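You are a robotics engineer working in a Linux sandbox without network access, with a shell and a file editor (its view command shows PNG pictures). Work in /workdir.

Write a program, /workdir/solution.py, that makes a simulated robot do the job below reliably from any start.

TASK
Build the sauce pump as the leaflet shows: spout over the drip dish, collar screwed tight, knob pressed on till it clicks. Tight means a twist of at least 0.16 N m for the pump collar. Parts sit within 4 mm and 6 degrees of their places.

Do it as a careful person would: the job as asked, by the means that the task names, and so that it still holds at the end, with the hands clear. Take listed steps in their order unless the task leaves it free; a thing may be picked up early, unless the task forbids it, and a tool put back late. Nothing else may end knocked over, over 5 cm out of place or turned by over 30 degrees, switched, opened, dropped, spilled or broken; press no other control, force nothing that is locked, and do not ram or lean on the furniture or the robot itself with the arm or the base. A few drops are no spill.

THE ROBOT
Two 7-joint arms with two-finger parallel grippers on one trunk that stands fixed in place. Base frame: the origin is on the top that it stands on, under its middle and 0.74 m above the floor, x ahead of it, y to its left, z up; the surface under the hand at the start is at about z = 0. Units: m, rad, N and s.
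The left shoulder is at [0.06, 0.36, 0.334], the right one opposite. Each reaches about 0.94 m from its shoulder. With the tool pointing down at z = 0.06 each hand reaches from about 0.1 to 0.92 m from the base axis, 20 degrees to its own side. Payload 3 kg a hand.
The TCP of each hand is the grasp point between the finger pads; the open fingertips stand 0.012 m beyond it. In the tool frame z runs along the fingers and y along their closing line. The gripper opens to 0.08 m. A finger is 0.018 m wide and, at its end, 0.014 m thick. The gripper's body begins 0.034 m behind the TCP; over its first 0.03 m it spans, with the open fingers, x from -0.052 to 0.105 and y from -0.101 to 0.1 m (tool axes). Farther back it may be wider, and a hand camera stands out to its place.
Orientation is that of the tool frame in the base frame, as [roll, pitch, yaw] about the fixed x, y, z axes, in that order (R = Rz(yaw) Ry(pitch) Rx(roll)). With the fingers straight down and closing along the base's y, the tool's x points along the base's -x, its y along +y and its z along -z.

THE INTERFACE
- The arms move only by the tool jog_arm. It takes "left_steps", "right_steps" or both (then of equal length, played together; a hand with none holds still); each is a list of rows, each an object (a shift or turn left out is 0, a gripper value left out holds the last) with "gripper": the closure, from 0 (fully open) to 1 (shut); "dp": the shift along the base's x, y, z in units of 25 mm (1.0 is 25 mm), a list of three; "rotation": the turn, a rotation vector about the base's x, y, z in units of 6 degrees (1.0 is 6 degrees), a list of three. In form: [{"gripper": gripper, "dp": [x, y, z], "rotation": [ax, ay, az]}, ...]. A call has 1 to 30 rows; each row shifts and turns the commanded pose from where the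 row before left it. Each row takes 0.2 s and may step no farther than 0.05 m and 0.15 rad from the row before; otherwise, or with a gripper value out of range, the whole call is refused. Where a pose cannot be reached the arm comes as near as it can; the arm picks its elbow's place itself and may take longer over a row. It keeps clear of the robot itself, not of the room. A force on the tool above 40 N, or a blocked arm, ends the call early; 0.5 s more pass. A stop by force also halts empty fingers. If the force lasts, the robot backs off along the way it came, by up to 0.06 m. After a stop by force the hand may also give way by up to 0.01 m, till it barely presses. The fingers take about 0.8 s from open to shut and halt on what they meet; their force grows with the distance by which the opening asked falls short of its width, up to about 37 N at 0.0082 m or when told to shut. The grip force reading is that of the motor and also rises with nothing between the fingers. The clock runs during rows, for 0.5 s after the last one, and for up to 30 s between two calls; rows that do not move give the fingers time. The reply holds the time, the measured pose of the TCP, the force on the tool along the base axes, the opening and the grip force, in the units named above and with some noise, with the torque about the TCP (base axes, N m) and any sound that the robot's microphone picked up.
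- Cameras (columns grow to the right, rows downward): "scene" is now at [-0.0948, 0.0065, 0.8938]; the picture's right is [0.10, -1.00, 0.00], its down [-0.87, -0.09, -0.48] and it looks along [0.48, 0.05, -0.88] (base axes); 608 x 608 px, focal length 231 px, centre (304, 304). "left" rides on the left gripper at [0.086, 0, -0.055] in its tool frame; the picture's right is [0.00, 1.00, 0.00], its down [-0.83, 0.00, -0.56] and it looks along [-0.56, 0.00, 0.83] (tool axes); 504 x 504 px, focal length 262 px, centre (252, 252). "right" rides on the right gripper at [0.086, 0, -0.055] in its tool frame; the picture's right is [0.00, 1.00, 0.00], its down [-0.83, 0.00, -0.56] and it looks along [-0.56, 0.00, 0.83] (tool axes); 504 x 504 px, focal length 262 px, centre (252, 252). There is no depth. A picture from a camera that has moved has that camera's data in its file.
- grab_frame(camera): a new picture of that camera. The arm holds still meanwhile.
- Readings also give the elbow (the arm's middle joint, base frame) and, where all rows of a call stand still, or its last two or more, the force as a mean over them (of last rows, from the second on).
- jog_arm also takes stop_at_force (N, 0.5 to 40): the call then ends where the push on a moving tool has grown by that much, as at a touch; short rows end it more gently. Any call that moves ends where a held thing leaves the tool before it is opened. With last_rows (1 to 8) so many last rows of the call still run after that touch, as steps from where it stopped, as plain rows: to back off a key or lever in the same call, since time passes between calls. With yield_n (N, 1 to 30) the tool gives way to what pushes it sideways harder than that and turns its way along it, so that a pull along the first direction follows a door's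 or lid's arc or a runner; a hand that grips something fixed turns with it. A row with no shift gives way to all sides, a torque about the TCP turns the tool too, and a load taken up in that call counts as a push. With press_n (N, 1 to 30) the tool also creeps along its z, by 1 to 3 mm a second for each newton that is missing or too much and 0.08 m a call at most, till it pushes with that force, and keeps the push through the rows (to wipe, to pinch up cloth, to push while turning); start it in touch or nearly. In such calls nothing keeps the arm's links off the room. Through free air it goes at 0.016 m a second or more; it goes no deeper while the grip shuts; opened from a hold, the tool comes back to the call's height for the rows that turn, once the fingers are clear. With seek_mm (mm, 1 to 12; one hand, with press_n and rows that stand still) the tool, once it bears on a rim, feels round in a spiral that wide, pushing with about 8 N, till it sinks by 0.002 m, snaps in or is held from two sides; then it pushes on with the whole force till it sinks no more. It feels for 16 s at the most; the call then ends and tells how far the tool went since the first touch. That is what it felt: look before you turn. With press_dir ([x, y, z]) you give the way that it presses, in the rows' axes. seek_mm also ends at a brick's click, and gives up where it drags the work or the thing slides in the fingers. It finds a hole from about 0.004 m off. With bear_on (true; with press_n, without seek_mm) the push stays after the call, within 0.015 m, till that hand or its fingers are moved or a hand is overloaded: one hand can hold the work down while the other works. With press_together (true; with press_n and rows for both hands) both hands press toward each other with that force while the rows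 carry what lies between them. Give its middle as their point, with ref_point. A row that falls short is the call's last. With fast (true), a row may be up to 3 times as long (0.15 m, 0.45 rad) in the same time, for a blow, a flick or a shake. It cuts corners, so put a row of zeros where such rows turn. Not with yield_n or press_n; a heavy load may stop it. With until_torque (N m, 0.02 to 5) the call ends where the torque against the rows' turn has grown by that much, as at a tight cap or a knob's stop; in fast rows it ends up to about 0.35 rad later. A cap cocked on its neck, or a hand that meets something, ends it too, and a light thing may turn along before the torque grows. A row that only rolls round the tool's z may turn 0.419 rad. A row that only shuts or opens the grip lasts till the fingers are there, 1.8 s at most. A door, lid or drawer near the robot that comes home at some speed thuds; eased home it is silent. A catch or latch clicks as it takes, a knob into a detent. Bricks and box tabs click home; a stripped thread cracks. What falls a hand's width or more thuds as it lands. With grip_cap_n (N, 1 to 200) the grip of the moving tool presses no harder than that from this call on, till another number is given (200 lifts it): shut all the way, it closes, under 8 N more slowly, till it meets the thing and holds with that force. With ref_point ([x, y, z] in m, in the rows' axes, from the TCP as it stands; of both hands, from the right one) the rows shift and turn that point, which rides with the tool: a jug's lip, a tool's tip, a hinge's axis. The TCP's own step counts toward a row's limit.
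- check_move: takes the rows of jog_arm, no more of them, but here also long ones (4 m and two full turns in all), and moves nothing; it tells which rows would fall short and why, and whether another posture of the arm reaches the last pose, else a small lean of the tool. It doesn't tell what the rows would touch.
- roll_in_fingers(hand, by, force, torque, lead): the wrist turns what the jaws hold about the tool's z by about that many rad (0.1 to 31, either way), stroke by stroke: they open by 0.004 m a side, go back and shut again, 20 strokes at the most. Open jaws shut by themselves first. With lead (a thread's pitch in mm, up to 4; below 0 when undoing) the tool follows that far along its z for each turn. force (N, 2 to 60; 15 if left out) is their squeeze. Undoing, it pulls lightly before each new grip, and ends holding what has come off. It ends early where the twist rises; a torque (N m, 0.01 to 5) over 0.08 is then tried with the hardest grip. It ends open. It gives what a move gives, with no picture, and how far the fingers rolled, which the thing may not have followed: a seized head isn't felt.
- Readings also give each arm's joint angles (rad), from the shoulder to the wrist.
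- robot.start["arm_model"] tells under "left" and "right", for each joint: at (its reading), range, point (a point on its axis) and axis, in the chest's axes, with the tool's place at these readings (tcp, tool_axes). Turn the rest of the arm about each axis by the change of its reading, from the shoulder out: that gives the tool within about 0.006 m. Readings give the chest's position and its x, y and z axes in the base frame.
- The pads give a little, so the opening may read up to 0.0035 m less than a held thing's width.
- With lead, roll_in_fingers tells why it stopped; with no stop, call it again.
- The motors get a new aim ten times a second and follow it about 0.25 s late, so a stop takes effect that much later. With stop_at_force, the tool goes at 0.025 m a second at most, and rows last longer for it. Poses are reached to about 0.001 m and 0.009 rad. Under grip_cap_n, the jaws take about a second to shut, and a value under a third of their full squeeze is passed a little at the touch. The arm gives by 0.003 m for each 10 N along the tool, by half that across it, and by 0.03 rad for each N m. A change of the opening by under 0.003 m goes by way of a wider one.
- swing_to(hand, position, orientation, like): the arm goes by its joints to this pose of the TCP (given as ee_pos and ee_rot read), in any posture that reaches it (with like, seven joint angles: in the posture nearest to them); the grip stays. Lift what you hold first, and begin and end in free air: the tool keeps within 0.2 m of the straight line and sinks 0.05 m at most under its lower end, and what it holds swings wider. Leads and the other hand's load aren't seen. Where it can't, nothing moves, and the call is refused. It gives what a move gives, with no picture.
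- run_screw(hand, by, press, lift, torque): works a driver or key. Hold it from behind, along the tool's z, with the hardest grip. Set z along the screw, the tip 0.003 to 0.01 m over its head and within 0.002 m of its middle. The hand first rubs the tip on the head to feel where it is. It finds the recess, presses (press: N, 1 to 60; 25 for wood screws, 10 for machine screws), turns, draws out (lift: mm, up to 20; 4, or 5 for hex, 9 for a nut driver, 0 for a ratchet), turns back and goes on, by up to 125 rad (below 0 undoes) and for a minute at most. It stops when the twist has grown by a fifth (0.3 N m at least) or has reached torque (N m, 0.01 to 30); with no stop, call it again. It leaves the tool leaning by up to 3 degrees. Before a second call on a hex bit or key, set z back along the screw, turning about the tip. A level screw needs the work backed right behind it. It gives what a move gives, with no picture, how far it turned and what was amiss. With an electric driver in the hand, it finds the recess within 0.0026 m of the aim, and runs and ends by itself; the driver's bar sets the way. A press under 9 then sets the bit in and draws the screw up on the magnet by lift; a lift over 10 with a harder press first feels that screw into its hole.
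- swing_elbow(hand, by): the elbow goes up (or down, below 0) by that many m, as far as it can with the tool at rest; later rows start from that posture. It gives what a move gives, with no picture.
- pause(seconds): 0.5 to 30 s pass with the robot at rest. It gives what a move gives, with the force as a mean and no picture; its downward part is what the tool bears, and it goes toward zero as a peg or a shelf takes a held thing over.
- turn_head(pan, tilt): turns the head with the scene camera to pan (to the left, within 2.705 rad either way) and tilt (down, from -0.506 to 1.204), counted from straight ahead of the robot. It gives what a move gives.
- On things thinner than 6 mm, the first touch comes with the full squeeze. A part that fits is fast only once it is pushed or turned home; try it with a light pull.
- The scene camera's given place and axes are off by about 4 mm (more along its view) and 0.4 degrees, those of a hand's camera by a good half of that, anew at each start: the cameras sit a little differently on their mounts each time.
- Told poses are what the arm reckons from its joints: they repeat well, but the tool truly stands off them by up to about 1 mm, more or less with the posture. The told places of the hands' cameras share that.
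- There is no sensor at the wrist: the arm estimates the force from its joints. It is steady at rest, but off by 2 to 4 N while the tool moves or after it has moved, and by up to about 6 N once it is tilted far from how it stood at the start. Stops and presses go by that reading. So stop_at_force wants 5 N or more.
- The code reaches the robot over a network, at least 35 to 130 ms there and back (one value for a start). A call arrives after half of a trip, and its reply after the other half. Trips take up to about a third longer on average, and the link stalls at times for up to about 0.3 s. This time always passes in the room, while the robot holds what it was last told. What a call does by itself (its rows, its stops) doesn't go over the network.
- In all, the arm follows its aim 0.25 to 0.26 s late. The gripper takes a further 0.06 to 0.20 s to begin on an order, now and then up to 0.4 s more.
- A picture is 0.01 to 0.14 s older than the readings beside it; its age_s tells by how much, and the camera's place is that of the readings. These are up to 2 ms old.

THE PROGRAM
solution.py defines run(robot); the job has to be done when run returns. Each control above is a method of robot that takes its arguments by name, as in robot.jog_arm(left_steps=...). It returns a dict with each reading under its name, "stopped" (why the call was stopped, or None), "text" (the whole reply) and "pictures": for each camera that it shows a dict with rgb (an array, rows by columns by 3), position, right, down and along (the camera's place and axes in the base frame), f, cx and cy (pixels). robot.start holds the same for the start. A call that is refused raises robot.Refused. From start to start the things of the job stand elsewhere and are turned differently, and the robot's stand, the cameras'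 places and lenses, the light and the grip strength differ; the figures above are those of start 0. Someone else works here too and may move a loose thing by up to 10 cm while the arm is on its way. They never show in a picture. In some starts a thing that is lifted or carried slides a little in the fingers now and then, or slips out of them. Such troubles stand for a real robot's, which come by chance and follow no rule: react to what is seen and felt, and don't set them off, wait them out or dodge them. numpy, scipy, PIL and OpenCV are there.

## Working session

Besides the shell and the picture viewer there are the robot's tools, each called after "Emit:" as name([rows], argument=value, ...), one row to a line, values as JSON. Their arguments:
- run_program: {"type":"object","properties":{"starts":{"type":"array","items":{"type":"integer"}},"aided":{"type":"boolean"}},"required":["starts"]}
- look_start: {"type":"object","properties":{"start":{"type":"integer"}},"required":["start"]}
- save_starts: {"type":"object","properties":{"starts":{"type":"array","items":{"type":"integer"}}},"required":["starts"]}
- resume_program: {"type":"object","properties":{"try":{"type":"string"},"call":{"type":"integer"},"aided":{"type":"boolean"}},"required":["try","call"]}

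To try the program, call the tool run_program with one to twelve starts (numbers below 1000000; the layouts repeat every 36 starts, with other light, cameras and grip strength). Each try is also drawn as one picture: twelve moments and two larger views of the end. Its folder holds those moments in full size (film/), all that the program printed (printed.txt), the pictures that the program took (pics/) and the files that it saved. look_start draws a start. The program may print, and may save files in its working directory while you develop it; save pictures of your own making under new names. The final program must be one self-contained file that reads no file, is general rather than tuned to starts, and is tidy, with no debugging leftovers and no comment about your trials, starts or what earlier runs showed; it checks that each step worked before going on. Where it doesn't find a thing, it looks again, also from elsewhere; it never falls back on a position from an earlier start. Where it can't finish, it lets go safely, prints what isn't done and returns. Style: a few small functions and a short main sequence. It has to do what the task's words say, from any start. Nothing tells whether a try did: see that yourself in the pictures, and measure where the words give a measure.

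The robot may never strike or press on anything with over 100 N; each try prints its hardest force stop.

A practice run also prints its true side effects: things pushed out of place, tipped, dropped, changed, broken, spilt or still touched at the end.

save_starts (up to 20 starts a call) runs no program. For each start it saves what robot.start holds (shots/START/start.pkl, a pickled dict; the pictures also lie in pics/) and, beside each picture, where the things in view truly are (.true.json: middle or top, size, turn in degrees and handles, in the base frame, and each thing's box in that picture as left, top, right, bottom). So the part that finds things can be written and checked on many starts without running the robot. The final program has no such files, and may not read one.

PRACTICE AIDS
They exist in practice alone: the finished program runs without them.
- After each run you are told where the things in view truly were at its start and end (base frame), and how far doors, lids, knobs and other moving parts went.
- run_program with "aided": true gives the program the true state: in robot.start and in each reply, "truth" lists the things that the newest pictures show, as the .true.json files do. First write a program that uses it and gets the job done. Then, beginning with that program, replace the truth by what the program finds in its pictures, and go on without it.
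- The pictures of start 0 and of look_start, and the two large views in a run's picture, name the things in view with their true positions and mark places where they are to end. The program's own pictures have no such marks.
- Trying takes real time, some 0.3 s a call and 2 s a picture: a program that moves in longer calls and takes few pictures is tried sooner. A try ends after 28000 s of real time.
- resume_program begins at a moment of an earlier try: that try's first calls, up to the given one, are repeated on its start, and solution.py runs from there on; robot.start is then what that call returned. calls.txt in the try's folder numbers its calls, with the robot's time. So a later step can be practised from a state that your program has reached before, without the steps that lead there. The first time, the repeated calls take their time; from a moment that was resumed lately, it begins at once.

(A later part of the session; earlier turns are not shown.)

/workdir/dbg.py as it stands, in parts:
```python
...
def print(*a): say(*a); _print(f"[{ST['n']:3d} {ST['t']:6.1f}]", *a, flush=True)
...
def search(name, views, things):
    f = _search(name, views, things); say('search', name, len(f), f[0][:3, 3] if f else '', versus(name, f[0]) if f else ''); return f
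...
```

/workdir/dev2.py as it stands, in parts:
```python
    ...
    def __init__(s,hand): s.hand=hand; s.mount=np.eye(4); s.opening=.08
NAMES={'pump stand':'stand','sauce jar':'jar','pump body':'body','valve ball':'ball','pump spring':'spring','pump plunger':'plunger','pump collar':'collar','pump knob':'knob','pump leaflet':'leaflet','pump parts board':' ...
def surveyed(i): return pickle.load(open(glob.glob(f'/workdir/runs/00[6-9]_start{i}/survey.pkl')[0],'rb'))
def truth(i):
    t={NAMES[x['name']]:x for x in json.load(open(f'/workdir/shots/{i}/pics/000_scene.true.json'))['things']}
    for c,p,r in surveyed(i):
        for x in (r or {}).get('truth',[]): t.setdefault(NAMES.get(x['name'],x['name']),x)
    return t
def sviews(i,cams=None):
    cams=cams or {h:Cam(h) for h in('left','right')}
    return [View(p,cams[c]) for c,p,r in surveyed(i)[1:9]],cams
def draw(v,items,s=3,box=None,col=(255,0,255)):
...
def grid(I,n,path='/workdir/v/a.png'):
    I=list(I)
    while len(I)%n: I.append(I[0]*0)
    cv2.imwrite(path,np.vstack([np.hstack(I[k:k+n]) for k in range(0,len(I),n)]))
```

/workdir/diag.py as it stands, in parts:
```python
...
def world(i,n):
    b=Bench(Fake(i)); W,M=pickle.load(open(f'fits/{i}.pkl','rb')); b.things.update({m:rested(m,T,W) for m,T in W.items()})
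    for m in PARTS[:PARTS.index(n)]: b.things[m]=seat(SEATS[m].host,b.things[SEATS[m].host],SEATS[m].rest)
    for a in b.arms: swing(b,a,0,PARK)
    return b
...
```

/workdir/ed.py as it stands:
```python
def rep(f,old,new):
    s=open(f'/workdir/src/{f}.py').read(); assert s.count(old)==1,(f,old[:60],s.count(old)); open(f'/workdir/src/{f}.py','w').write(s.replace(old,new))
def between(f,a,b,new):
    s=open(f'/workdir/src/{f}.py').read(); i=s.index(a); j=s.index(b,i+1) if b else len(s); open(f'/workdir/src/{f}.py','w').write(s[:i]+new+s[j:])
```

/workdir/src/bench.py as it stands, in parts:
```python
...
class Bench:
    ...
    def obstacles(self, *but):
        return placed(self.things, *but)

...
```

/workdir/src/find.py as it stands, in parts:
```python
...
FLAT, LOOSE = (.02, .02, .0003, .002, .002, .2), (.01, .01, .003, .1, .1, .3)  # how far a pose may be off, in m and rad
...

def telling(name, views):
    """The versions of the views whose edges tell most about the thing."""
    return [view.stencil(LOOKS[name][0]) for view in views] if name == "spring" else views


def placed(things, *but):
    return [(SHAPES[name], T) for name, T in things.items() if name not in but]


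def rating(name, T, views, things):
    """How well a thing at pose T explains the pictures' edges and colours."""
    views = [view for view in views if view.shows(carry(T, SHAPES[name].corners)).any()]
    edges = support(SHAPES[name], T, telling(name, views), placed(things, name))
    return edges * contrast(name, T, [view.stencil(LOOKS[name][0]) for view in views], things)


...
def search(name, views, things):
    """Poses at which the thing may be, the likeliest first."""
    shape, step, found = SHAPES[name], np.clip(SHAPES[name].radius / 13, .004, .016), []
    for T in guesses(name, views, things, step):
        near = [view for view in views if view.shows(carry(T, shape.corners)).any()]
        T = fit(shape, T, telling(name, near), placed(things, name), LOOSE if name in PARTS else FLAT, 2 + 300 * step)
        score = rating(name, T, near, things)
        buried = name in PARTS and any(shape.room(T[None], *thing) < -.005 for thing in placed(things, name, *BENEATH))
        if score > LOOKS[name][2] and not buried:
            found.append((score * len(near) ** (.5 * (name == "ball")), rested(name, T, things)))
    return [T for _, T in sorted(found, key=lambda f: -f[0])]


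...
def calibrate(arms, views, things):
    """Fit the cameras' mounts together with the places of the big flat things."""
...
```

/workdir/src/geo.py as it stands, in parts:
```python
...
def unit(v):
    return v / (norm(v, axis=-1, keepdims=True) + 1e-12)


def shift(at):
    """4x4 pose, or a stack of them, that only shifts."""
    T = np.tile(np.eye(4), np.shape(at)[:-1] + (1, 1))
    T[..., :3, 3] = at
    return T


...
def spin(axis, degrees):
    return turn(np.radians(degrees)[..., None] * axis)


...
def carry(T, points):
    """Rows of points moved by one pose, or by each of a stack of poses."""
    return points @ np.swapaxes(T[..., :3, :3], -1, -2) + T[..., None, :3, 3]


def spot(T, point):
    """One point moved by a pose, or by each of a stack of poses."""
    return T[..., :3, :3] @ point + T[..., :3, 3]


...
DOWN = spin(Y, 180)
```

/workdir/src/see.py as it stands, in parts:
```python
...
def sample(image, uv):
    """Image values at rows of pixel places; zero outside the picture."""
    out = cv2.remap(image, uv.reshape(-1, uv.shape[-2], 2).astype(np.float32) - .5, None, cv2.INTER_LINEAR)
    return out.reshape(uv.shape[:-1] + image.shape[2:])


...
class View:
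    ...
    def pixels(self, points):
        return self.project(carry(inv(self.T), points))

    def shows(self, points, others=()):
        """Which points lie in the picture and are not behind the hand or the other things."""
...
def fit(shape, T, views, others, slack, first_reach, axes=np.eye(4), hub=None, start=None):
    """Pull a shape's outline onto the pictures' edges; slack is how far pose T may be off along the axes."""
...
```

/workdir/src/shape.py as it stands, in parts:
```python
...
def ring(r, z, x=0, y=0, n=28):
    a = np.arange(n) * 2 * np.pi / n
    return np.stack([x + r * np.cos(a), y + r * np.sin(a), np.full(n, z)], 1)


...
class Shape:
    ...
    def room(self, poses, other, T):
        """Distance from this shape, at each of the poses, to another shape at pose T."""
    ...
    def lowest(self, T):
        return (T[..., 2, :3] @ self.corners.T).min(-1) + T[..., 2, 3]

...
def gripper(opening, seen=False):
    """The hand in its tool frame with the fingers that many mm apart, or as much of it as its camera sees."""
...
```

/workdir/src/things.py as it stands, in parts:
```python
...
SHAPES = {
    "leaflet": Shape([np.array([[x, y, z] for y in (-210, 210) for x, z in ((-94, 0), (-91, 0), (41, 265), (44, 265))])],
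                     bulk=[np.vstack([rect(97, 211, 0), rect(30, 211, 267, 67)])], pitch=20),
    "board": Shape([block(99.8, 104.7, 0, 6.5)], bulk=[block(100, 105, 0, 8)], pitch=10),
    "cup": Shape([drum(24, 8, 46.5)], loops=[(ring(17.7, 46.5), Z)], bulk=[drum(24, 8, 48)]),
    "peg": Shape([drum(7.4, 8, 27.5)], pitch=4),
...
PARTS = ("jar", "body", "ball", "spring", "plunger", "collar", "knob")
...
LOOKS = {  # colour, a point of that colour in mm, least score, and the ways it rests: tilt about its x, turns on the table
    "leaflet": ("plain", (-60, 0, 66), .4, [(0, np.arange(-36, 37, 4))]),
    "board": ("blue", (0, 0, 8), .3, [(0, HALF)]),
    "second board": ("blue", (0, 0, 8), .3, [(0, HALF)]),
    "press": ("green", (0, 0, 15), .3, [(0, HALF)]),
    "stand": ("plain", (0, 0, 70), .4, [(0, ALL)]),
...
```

View /workdir/v/a.png

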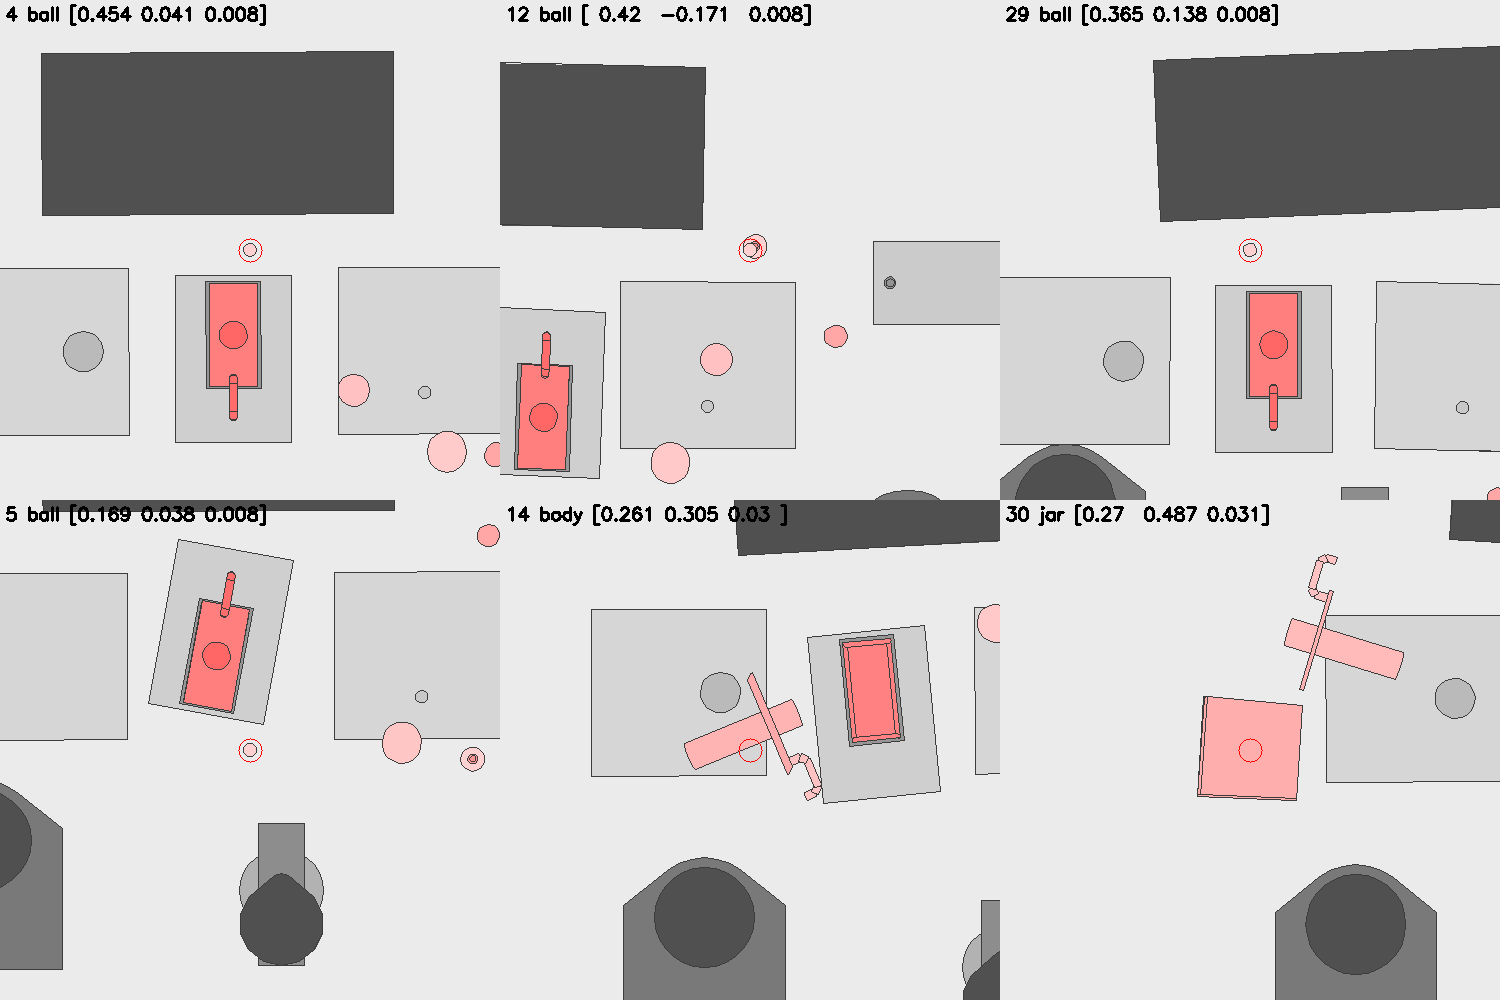

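```bash
cd /workdir && cat > t2.py <<'E'
exec(open('diag.py').read())
for i in range(36):
    t=truth(i); W,M=pickle.load(open(f'fits/{i}.pkl','rb'))
    bad=[]
    for n in PARTS+('stand',):
        if n not in W: bad.append(n+' missing'); continue
        if n in t:
            e=norm((spot(W[n],SHAPES[n].middle)-t[n]['centre'])[:2])
            if e>(.008 if n not in('body','stand') else .03): bad.append(f"{n} {e:.3f} true {t[n]['centre']}")
    print(i, np.round(t['ball']['centre'],3) if 'ball' in t else None, bad)
E
python3 t2.py; cat ev1.py; ls -la fits | head -5
```

```text
0 None []
1 [ 0.458 -0.064  0.008] []
2 None []
3 [ 0.336 -0.329  0.016] []
4 [0.451 0.04  0.008] []
5 [0.169 0.037 0.008] []
6 [ 0.244 -0.035  0.008] []
7 [ 0.399 -0.032  0.008] []
8 [ 0.192 -0.09   0.008] []
9 [ 0.187 -0.085  0.008] []
10 [ 0.28  -0.239  0.016] []
11 [0.242 0.03  0.016] []
12 [ 0.215 -0.113  0.016] ['ball 0.213 true [0.215, -0.113, 0.016]']
13 [ 0.21  -0.186  0.008] []
14 [ 0.459 -0.083  0.008] []
15 [ 0.24  -0.393  0.008] []
16 [0.183 0.138 0.008] []
17 [ 0.157 -0.153  0.008] []
18 [0.401 0.154 0.008] []
19 [ 0.152 -0.094  0.008] []
20 [ 0.395 -0.128  0.008] []
21 [ 0.219 -0.392  0.008] []
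22 [0.4   0.21  0.008] []
23 [ 0.222 -0.19   0.008] []
24 [ 0.234 -0.278  0.016] []
25 [0.417 0.124 0.008] []
26 [0.341 0.087 0.008] []
27 [ 0.38  -0.101  0.016] []
28 [ 0.252 -0.152  0.008] []
29 [0.365 0.139 0.008] []
30 [ 0.457 -0.004  0.008] []
31 [0.192 0.004 0.008] []
32 [ 0.464 -0.246  0.008] []
33 [ 0.305 -0.142  0.016] []
34 [ 0.39  -0.104  0.016] []
35 [ 0.16  -0.388  0.008] ['ball 0.983 true [0.16, -0.388, 0.008]']
import os; os.environ['OMP_NUM_THREADS']=os.environ['OPENBLAS_NUM_THREADS']='1'
exec(open('dev2.py').read()); cv2.setNumThreads(1)
def err(n,T,t):
    c=spot(T,SHAPES[n].middle if n!='body' else np.array([.021,0,.07])); return norm(c-t['centre'])*1000
for i in map(int,sys.argv[1:]):
    V,cams=sviews(i); t=truth(i); W={}; FF={}; out=[]; t0=time.time()
    for n in LOOKS:
        t1=time.time()
        F=search(n,V,W)
        if not F: out.append(f'{n}:NONE'); continue
        W[n]=F[0][1]; FF[n]=F
        if n=='stand': calibrate(list(cams.values()),V,W)
        e=err(n,W[n],t[n]) if n in t else -1
        if 'board' in n: e=min(norm(W[n][:2,3]-t[m]['centre'][:2]) for m in('jar board','parts board') if m in t)*1000
        if n in('cup','peg'): e=abs(norm(W[n][:2,3]-t['jar board' if n=='cup' else 'parts board']['centre'][:2])*1000-50)
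        other=[s for s,T in F if norm(spot(T,SHAPES[n].middle)-spot(W[n],SHAPES[n].middle))>.02]
        out.append(f"{n[:2]+n[-1]} {F[0][0]:.2f}/{max(other+[0]):.2f} {e:.0f}{'!!' if e>4 else ''}"+(f" {time.time()-t1:.1f}s" if len(sys.argv)<4 else ''))
        if F[0][0]<LOOKS[n][2]: del W[n]; out[-1]+=' '+n+':NONE'
    print(i,round(time.time()-t0),' '.join(out).replace('0.','.'),flush=True)
    pickle.dump((W,{h:c.mount for h,c in cams.items()}),open(f"fits/{i}.pkl","wb")); pickle.dump(FF,open(f"fits/c{i}.pkl","wb"))
total 728
drwxr-xr-x  2 agent agent  4096 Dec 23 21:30 .
drwxr-xr-x 10 agent agent  4096 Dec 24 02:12 ..
-rw-r--r--  1 agent agent  2819 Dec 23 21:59 0.pkl
-rw-r--r--  1 agent agent  2819 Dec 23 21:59 1.pkl
```

```bash
cd /workdir && cat > ev1.py <<'E'
import os; os.environ['OMP_NUM_THREADS']=os.environ['OPENBLAS_NUM_THREADS']='1'
exec(open('dev2.py').read()); cv2.setNumThreads(1)
def err(n,T,t):
    c=spot(T,SHAPES[n].middle if n!='body' else np.array([.021,0,.07])); return norm(c-t['centre'])*1000
for i in map(int,sys.argv[1:]):
    V,cams=sviews(i); t=truth(i); W={}; out=[]; t0=time.time()
    for n in LOOKS:
        F=search(n,V,W)
        if not F: out.append(f'{n}:NONE'); continue
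        sc=rating(n,F[0],V,W); other=[rating(n,T,V,W) for T in F if norm(spot(T,SHAPES[n].middle)-spot(F[0],SHAPES[n].middle))>.02]
        W[n]=F[0]
        if n=='stand': calibrate(list(cams.values()),V,W)
        e=err(n,W[n],t[n]) if n in t else -1
        if 'board' in n: e=min(norm(W[n][:2,3]-t[m]['centre'][:2]) for m in('jar board','parts board','pump jar board','pump parts board') if m in t)*1000
        if n in('cup','peg'): e=0
        if e>4 or other or sc<1.3*LOOKS[n][2]: out.append(f"{n} {sc:.2f}/{max(other+[0]):.2f} {e:.0f}{'!!' if e>5 else ''}")
    print(i,round(time.time()-t0),' | '.join(out).replace('0.','.'),flush=True)
    pickle.dump((W,{h:c.mount for h,c in cams.items()}),open(f"fits/{i}.pkl","wb"))
E
(python3 ev1.py $(seq 0 2 35) > ev_a.txt 2>&1 &  python3 ev1.py $(seq 1 2 35) > ev_b.txt 2>&1; wait); sort -n ev_a.txt ev_b.txt
```

```text
0 24 leaflet .77/.46 2 | stand .56/.38 0 | body .55/.46 2 | ball .19/.14 -1
1 24 stand .71/.53 2 | body .49/.41 1
2 26 stand .72/.49 0 | body .54/.44 1
3 30 stand .56/.39 0 | body .48/.35 0 | cup .84/.50 0 | ball .28/.13 3
4 24 stand .69/.49 1 | ball .18/.10 190!!
5 26 stand .67/.45 2 | body .70/.59 1 | cup:NONE | ball .19/.11 1
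6 24 leaflet .76/.43 1 | stand .75/.51 1 | body .58/.48 1 | ball .25/.13 0
7 23 stand .76/.51 1 | body .68/.56 1
8 26 body .52/.43 1 | ball .21/.12 2
9 25 leaflet .77/.47 1 | board .69/.46 1 | ball .22/.25 2
10 25 stand .70/.47 1 | body .72/.57 1 | ball .27/.12 0
11 30 second board .42/.00 5 | body .46/.40 2
12 27 leaflet .83/.48 3 | stand .60/.39 1 | body .47/.36 2 | spring .58/.23 1 | ball .23/.15 3
13 26 leaflet .81/.41 2 | body .50/.41 1 | ball .22/.13 2
14 28 leaflet .75/.44 3 | stand .69/.43 1 | body .57/.48 2
15 28 board .60/.54 1 | body .57/.47 1
16 26 body .51/.42 1
17 27 body .52/.42 1 | ball .26/.17 1
18 25 stand .74/.52 0 | body .67/.55 1 | cup:NONE | ball .23/.14 2
19 28 leaflet .72/.57 1 | stand .71/.47 1 | body .53/.49 2 | ball .24/.20 0
20 29 leaflet .85/.46 1 | body .72/.59 2 | cup:NONE | ball .26/.13 0
21 30 stand .49/.00 1 | body .52/.43 0 | ball .14/.20 982!!
22 30 leaflet .84/.46 2 | stand .74/.52 1 | jar .46/.00 1 | body .68/.60 2 | cup:NONE | spring .39/.37 1 | ball .20/.24 2
23 26 leaflet .79/.48 3 | stand .68/.48 1 | body .49/.38 0 | ball .25/.15 3
24 26 body .69/.57 1 | ball .15/.13 3 | peg .53/.00 0
25 24 body .70/.58 1
26 34 stand .67/.41 1 | body .75/.62 1 | plunger .48/.00 5 | ball .24/.14 1 | peg .51/.00 0
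27 26 body .59/.49 2
28 31 leaflet .92/.42 3 | body .51/.42 2 | ball .26/.22 3
29 38 ball .25/.17 1
30 26 board .64/.58 3 | stand .59/.39 1 | body .53/.46 2 | spring:NONE | ball .21/.14 2
31 31 leaflet .81/.47 2 | body .53/.43 1 | spring .39/.00 7!!
32 27 stand .62/.43 1 | body .65/.55 2 | spring .33/.00 6!! | ball .23/.18 1 | peg .52/.00 0
33 31 press .59/.00 4 | stand .72/.55 0 | body .50/.42 1 | spring .22/.00 2 | ball .33/.12 1 | peg .53/.00 0
34 26 stand .68/.47 2 | body .48/.41 1 | knob .36/.00 7!! | ball .32/.14 1
35 27 body .48/.37 3 | ball .25/.24 988!!
```

```bash
cd /workdir && rm -f v/a.png; cat > t3.py <<'E'
exec(open('diag.py').read())
I=[]
for i in (4,21,35,22,9):
    V,cams=sviews(i); W,M=pickle.load(open(f'fits/{i}.pkl','rb')); t=truth(i)
    for h in M: cams[h].mount=M[h]
    O={n:T for n,T in W.items() if n not in('ball','peg')}
    F=search('ball',V,O); true=shift(np.array(t['ball']['centre'])-.008*Z)
    true=fit(SHAPES['ball'],true,V,placed(O),LOOSE,3)
    cand=[T for T in F if norm((T-true)[:3,3])>.02][:1]+[true]
    for T in cand:
        near=[v for v in V if v.shows(carry(T,SHAPES['ball'].corners),placed(O)).any()]
        print(i,T[:3,3],len(near),f"{rating('ball',T,V,O):.2f}",[round(rating('ball',T,[v],O),2) for v in near])
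        row=[draw(v,[],3,(spot(T,.008*Z),140)) for v in near][:5]
        I+=row+[row[0]*0]*(5-len(row))
grid(I,10)
E
python3 t3.py
```

```text
4 [ 0.4866  0.2264 -0.0001] 5 0.17 [np.float64(0.13), np.float64(0.02), np.float64(0.09), np.float64(0.01), np.float64(0.02)]
4 [ 0.4536  0.0404 -0.0009] 4 0.09 [np.float64(0.06), np.float64(0.07), np.float64(0.03), np.float64(0.06)]
21 [ 0.4216  0.5695 -0.0001] 3 0.19 [np.float64(0.03), np.float64(0.05), np.float64(0.18)]
21 [ 0.2198 -0.3923 -0.0013] 4 0.19 [np.float64(0.09), np.float64(0.12), np.float64(0.1), np.float64(0.16)]
35 [ 0.3763  0.5712 -0.0001] 2 0.23 [np.float64(0.1), np.float64(0.21)]
35 [ 0.1591 -0.3856  0.0003] 3 0.19 [np.float64(0.05), np.float64(0.2), np.float64(0.11)]
22 [ 0.3872  0.6371 -0.0001] 1 0.18 [np.float64(0.18)]
22 [ 0.4     0.2116 -0.0018] 5 0.22 [np.float64(0.17), np.float64(0.11), np.float64(0.12), np.float64(0.13), np.float64(0.12)]
9 [ 0.4595  0.5698 -0.0001] 1 0.14 [np.float64(0.14)]
9 [ 0.1885 -0.0862 -0.0021] 5 0.24 [np.float64(0.15), np.float64(0.15), np.float64(0.15), np.float64(0.1), np.float64(0.18)]
```

View /workdir/v/a.png

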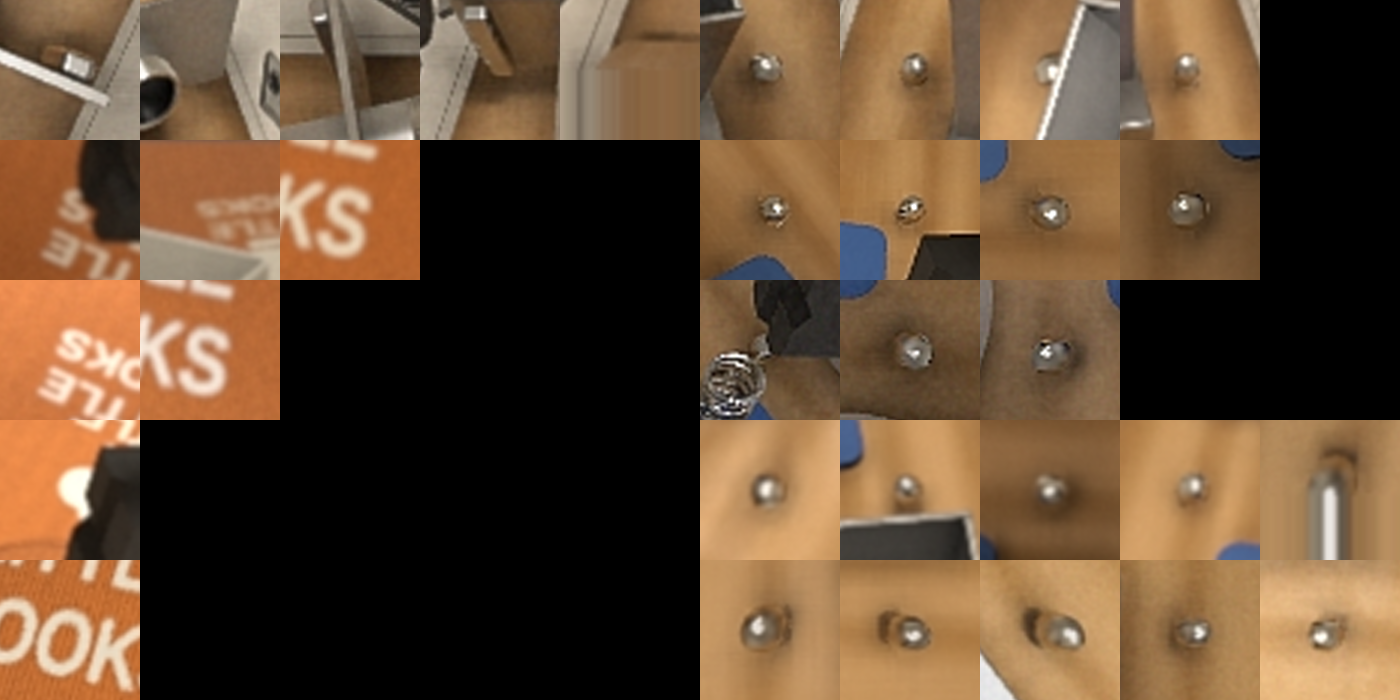

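```bash
cd /workdir && cat > t3.py <<'E'
exec(open('diag.py').read())
def glints(T,views,others):
    out=[]
    for v in views:
        c=spot(T,SHAPES['ball'].middle)
        if not v.shows(c[None]+.0081*unit(v.T[:3,3]-c),others)[0]: continue
        face=np.linalg.qr(np.column_stack([v.T[:3,3]-c,X+.1*Y,Y]))[0][:,[1,2,0]]
        red=[sample(np.float32(v.rgb[...,0]),v.pixels(c+ring(r,0,n=16)@face.T)) for r in (.0008,.002,.0035,.0065)]
        out.append(np.max(red[:3])/(np.percentile(red[3],70)+10)-1)
    return np.round(out,2)
for i in map(int,sys.argv[1:]):
    V,cams=sviews(i); W,M=pickle.load(open(f'fits/{i}.pkl','rb')); t=truth(i)
    for h in M: cams[h].mount=M[h]
    O={n:T for n,T in W.items() if n not in('ball','peg')}
    LOOKS['ball']=LOOKS['ball'][:2]+(.04,)+LOOKS['ball'][3:]
    F=search('ball',V,O); true=np.array(t['ball']['centre']) if 'ball' in t else spot(W['ball'],.008*Z)
    for T in F:
        print(i,'TRUE ' if norm(spot(T,.008*Z)-true)<.008 else '     ',f"{rating('ball',T,V,O):.2f}",glints(T,V,placed(O)),flush=True)
E
(python3 t3.py $(seq 0 2 35) > ev_a.txt 2>&1 &  python3 t3.py $(seq 1 2 35) > ev_b.txt 2>&1; wait); sort -s -n ev_a.txt ev_b.txt | sed 's/0\././g; s/  */ /g'
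```

```text
0 TRUE .19 [1.08 .86 .98 .72 .47]
0 .14 [-.31]
0 .13 [-.05]
0 .07 [-.04]
0 .06 [-.04]
1 TRUE .21 [ .65 .54 .51 -.03]
1 .08 [-.04]
1 .08 [-.04]
1 .07 [-.04]
1 .06 [-.04]
2 TRUE .18 [ .65 .44 .21 .8 .37 -.03]
2 .09 [-.12 -.2 -.12 -.19 -.12]
2 .07 [-.04]
2 .06 [-.04]
2 .06 [-.04]
2 .06 [-.04]
3 TRUE .28 [.74 .5 .64 .92]
3 TRUE .28 [.7 .51 .62 .84]
3 .13 [.44]
3 .10 [-.05 .02 -.04]
3 .12 [-.05 -.05 -.04 -.04]
3 .13 [-.04 -. -.04]
4 .17 [ .13 -.04]
4 .09 [ .02 .67 -.2 -.16]
4 TRUE .10 [.58 .3 .39 .36]
4 .08 [-.03]
4 .07 [-.04]
4 .07 [-.03]
5 TRUE .19 [.96 .72 .77 .67 .51]
5 .12 [-.04 -.04]
5 .10 [-.01]
5 .06 [-.03 -.04]
5 .08 [.05]
6 TRUE .24 [1.09 .67 .94 .51 .92 .73 .41]
6 .17 [-.]
6 .10 [-.17 -.47 1.54]
6 .06 [-.04]
6 .07 [-.04]
7 TRUE .20 [.77 1.12 .07]
7 .08 [-.04]
7 .07 [-.04]
7 .07 [-.04]
7 .06 [-.02]
8 TRUE .21 [.43 .28 .48 .72 .44]
8 .10 [-.02 -.03]
8 .12 [-.06 -.04 -.03]
8 .11 [-.05 -.03]
8 .11 [-.06 -.03]
8 .06 [-.25 .41 .56 .1 ]
9 TRUE .22 [.54 .49 .32 .75 .51]
9 .17 [-.05]
9 .13 [-.06 -.04 -.04]
9 .12 [-.2 .39]
9 .11 [-.06 -.04]
10 TRUE .30 [1.75 1.33 1.83 1.58]
10 .08 [-.02 -.04]
10 .11 [-.05]
10 .10 [-.06 -.04]
10 .13 [-.03]
11 TRUE .30 [.57 .59 .67 .61 .6 .45 .4 ]
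11 TRUE .30 [.59 .63 .7 .56 .64 .5 .41]
11 .08 [ .35 .95 -.23]
11 .02 [-.13]
11 .05 [-.1]
12 TRUE .22 [1.11 1.41 1.24 1.4 1.01]
12 .15 [ .24 -.1 ]
12 .13 [-.03]
12 .12 [-.]
13 TRUE .22 [.59 .52 .68 .92]
13 .12 [-.03 -.04]
13 .12 [-.04 -.04 -.04]
13 .05 [-.01]
13 .11 [-.03 -.04]
13 .09 [-.07]
14 TRUE .19 [.73 .92 .6 .59]
15 TRUE .24 [.48 .48 .78 .43]
15 .07 [-.04]
15 .06 [-.04]
15 .07 [-.04]
16 TRUE .21 [.62 .8 .71 .7 .56]
17 TRUE .25 [.76 .53 .9 .73]
17 .17 [.18]
17 .13 [-.03 -.04]
17 .14 [-.]
17 .13 [-.01]
17 .08 [-.03 -.04]
18 TRUE .23 [.67 .85 .65 .79 .44]
18 .14 []
18 .05 [-.04]
18 .07 [-.04]
18 .06 [-.04]
19 TRUE .24 [1.05 .89 .76 .73 .85 .94]
19 .21 [-.17 .41]
20 TRUE .25 [.57 .52 .67 .94 .86 .73]
20 .11 [-.04 -.04]
20 .18 [-.04]
20 .16 [-.04]
20 .08 [-.04 -.04]
20 .07 [-.04]
21 .26 [.02 .01]
21 .14 [.01 .05]
21 TRUE .19 [.86 .79 1.05 1. ]
21 .22 [-.08]
21 .17 [-.14]
21 .11 [-.04 -.03 -.04]
22 TRUE .21 [.59 .32 .84 .4 ]
22 .24 [-.04]
22 .14 [-.04]
22 .10 [-.04]
23 TRUE .26 [.47 .84 .76 .33]
23 .14 [.03 .38 .13]
23 .06 [-.03]
23 .07 [-.04]
23 .06 [-.04]
24 TRUE .16 [.45 .44 .7 .19]
24 .12 [-.04 -.05 -.03]
24 .13 [-.04 -.03]
24 .11 [-.03 -.04]
24 .06 [-.12 -.09 .03]
25 TRUE .19 [.85 .87 .97 .82 .82]
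25 .07 [-.04]
25 .06 [-.04]
25 .07 [-.04]
25 .07 [-.04]
26 TRUE .24 [.56 .6 .74 .62 .56 .39]
26 .11 [-.04 -.04]
26 .12 [-.03 -.04]
26 .12 [-.01]
26 .13 [-.02]
27 TRUE .36 [1.51 1.23 1.13 .95 1.03 .66]
27 .08 [-.04]
27 .07 [-.03]
27 .06 [-.03]
28 TRUE .30 [.96 .88 1.15 1.01 .99]
28 .26 [-.13]
28 .19 [-.]
28 .08 [-.02 -.01 -.02 -.03]
28 .16 [-.01]
28 .18 [-.15]
29 TRUE .25 [.66 .83 .82 .71 .63 .55]
29 .16 []
29 .07 [-.01]
29 .11 [.01]
29 .11 [-.01]
30 TRUE .22 [.69 .65 .77 .69]
30 .16 [.65 .67 2.37 .53 1.23]
30 .12 [.75 1.03 .7 ]
30 .10 [-.04]
30 .07 [-.04 -.04]
30 .09 [-.04 -.04]
31 TRUE .21 [.77 .63 .65 .57 .26]
31 .05 [-.5]
32 TRUE .23 [.63 .39 .5 .46]
32 .12 [-.02 -.03]
32 .15 [-.02]
32 .09 [-.03 -.03 -.04]
32 .13 [-.07]
32 .13 [-.09]
33 TRUE .33 [1.1 1.18 1.06 1.05 .99 .96]
33 .06 [-.03 .02 -.04]
33 .10 [-.03 -.04]
33 .10 [-.03 -.04]
33 .12 [-.04]
34 TRUE .32 [1.28 1.06 1.22 1.03 1.13 1.08]
34 .13 [ .01 -.04]
34 .06 [-.19 .01]
34 .07 [-.04]
34 .07 [-.04]
34 .06 [-.03]
35 .25 [-.04 . ]
35 TRUE .19 [.58 1.05 1.14]
35 .09 [-.03 -.04 -.04 -.04]
35 .12 [-.04 -.04 -.04 -.03]
35 .18 [-.06 -.13]
35 .22 [-.11]
```

```bash
cd /workdir && python3 - <<'E'
exec(open('ed.py').read())
rep('find','''def telling(name, views):''','''def glint(T, views, things):
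    """How much brighter than its rim the middle of a ball at pose T is, summed over the views that show it."""
    middle, total = spot(T, SHAPES["ball"].middle), 0
    for view in views:
        rings = np.array([middle + ring(r, 0) @ view.T[:3, :3].T for r in (.0008, .002, .0035, .0065)])
        red = sample(np.float32(view.rgb[..., 0]), view.pixels(rings))
        if view.shows(middle[None], placed(things, "ball"))[0]:
            total += np.clip(red[:3].max() / (np.percentile(red[3], 70) + 10) - 1, 0, .6)
    return total


def telling(name, views):''')
rep('find','''        score = rating(name, T, near, things)
''','''        score = rating(name, T, near, things) * (glint(T, near, things) if name == "ball" else 1)
''')
rep('find','(score * len(near) ** (.5 * (name == "ball")), rested','(score, rested')
E
python3 ev1.py 4 21 & python3 ev1.py 35 30; wait
cat > t4.py <<'E'
exec(open('diag.py').read())
rng=np.random.default_rng(1)
def best_ball(b,opening=24,n=4000):
    c=spot(b.things['ball'],.008*Z); hand=gripper(opening); O=b.obstacles('ball')
    def tools(p): return shift(c)@spin(Z,p[:,0])@spin(Y,p[:,1])@spin(X,p[:,2])@DOWN@shift(np.column_stack([p[:,3],0*p[:,0],-p[:,4]])/1000)
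    def score(p):
        T=tools(p); r=np.min([hand.room(T,*o) for o in O],0); return np.minimum(r,hand.lowest(T)*3)
    lo,hi=np.array([0,-65,-35,-4,2]),np.array([360,65,35,4,9])
    p=rng.uniform(lo,hi,(n,5)); s=score(p); k=np.argsort(-s)[:30]; p,s=p[k],s[k]
    for size in np.geomspace(.1,.01,25):
        q=np.clip(p[None]+rng.normal(0,size,(6,*p.shape))*(hi-lo)*[.3,1,1,1,1],lo-[99,0,0,0,0],hi+[99,0,0,0,0]); t=score(q.reshape(-1,5)).reshape(6,-1); j=t.argmax(0); up=t.max(0)>s
        p[up]=q[j,range(len(p))][up]; s=np.maximum(s,t.max(0))
    seen=[]
    for k in np.argsort(-s):
        if all(abs((p[k,0]-x+180)%360-180)>25 for x in seen): seen.append(p[k,0]); print('   ',round(s[k]*1000,1),p[k].round(0))
        if len(seen)>3: break
for i in map(int,sys.argv[1:]):
    for stage in ('jar','ball'):
        print(i,'before',stage); best_ball(world(i,stage))
E
python3 t4.py 4 29 5 > ev_a.txt & python3 t4.py 26 30 1 > ev_b.txt; wait; cat ev_a.txt ev_b.txt
```

```text
4 24 press .52/.00 4 | stand .69/.49 1 | ball .10/.00 3
35 28 body .39/.37 2
30 24 leaflet .69/.44 4 | board .64/.58 3 | stand .59/.39 1 | body .51/.46 3
21 28 second board .39/.00 2 | stand .50/.00 1 | body .52/.43 0
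4 before jar
    0.7 [18. -1.  9. -3.  9.]
    -11.0 [296.   6.  15.  -1.   8.]
    -12.4 [120. -12. -16.   1.   9.]
    -16.3 [322. -12.  -7.  -3.   3.]
4 before ball
    -0.2 [16.  3. 10.  4.  9.]
    -12.2 [129. -11. -14.   0.   8.]
    -13.3 [305.   4.  10.   2.   5.]
29 before jar
    4.8 [346.  -1.  -6.   2.   9.]
    -11.0 [170.  19.   0.   3.   3.]
    -11.4 [218.  14.  -4.   3.   6.]
    -12.2 [260.  -4.  18.   1.   9.]
29 before ball
    2.3 [348.   1.  -8.   3.   9.]
    -9.4 [232.  -5.  16.  -2.   9.]
    -12.7 [ 69.   6. -17.   1.   8.]
    -14.4 [ 39. -15.   7.   2.   6.]
5 before jar
    13.4 [167.   1.   0.   0.   9.]
    12.7 [345.   0.   0.   2.   9.]
    8.0 [ 22. -18.   0.  -3.   9.]
    6.8 [260.   2.   0.  -1.   9.]
5 before ball
    11.7 [168.  11.   0.   4.   9.]
    9.9 [340. -21.  -0.  -4.   9.]
    9.2 [ 13. -19.   0.  -3.   9.]
    6.7 [259.  11.   1.  -2.   9.]
26 before jar
    8.8 [349.  -0.  -4.  -3.   9.]
    2.3 [252.  -9.   6.  -2.   9.]
    0.6 [172.   5.   4.  -1.   8.]
    -0.0 [76.  5. -4.  1.  8.]
26 before ball
    6.7 [343.  13.  -0.  -2.   9.]
    1.2 [80. 14. -6.  3.  9.]
    1.1 [243. -13.   5.  -4.   9.]
    -1.5 [268. -20.   4.  -2.   8.]
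30 before jar
    14.3 [-1.  0. -0. -1.  9.]
    2.1 [132.   6.  -7.   2.   9.]
    0.7 [168.  16.  -6.   2.   9.]
    -4.1 [257.  16.  12.   4.   9.]
30 before ball
    12.2 [-5.  7.  0.  3.  9.]
    -0.5 [128.   0. -11.  -0.   9.]
    -4.2 [254.  22.  10.   3.   9.]
    -5.9 [ 72. -21. -10.  -1.   9.]
1 before jar
    12.6 [355.  -3.  -0.   2.   9.]
    3.0 [215.  42.   1.   4.   7.]
    2.9 [ 29. -24.   0.   1.   9.]
    1.9 [143.  20.  -6.   3.   9.]
1 before ball
    9.9 [341.  -4.   2.  -2.   9.]
    4.3 [216.  42.   0.   3.   9.]
    2.1 [14. -4.  7.  4.  9.]
```

```bash
cd /workdir && rm -f v/a.png; python3 - <<'E'
import cv2,numpy as np
I=[cv2.imread(f'shots/{i}/pics/000_scene.png') for i in (30,14,4,29)]
I=[cv2.resize(x,None,fx=1.25,fy=1.25,interpolation=cv2.INTER_CUBIC)[:600] for x in I]
cv2.imwrite('v/a.png',np.vstack([np.hstack(I[:2]),np.hstack(I[2:])]))
E
```

```text
(no output)
```

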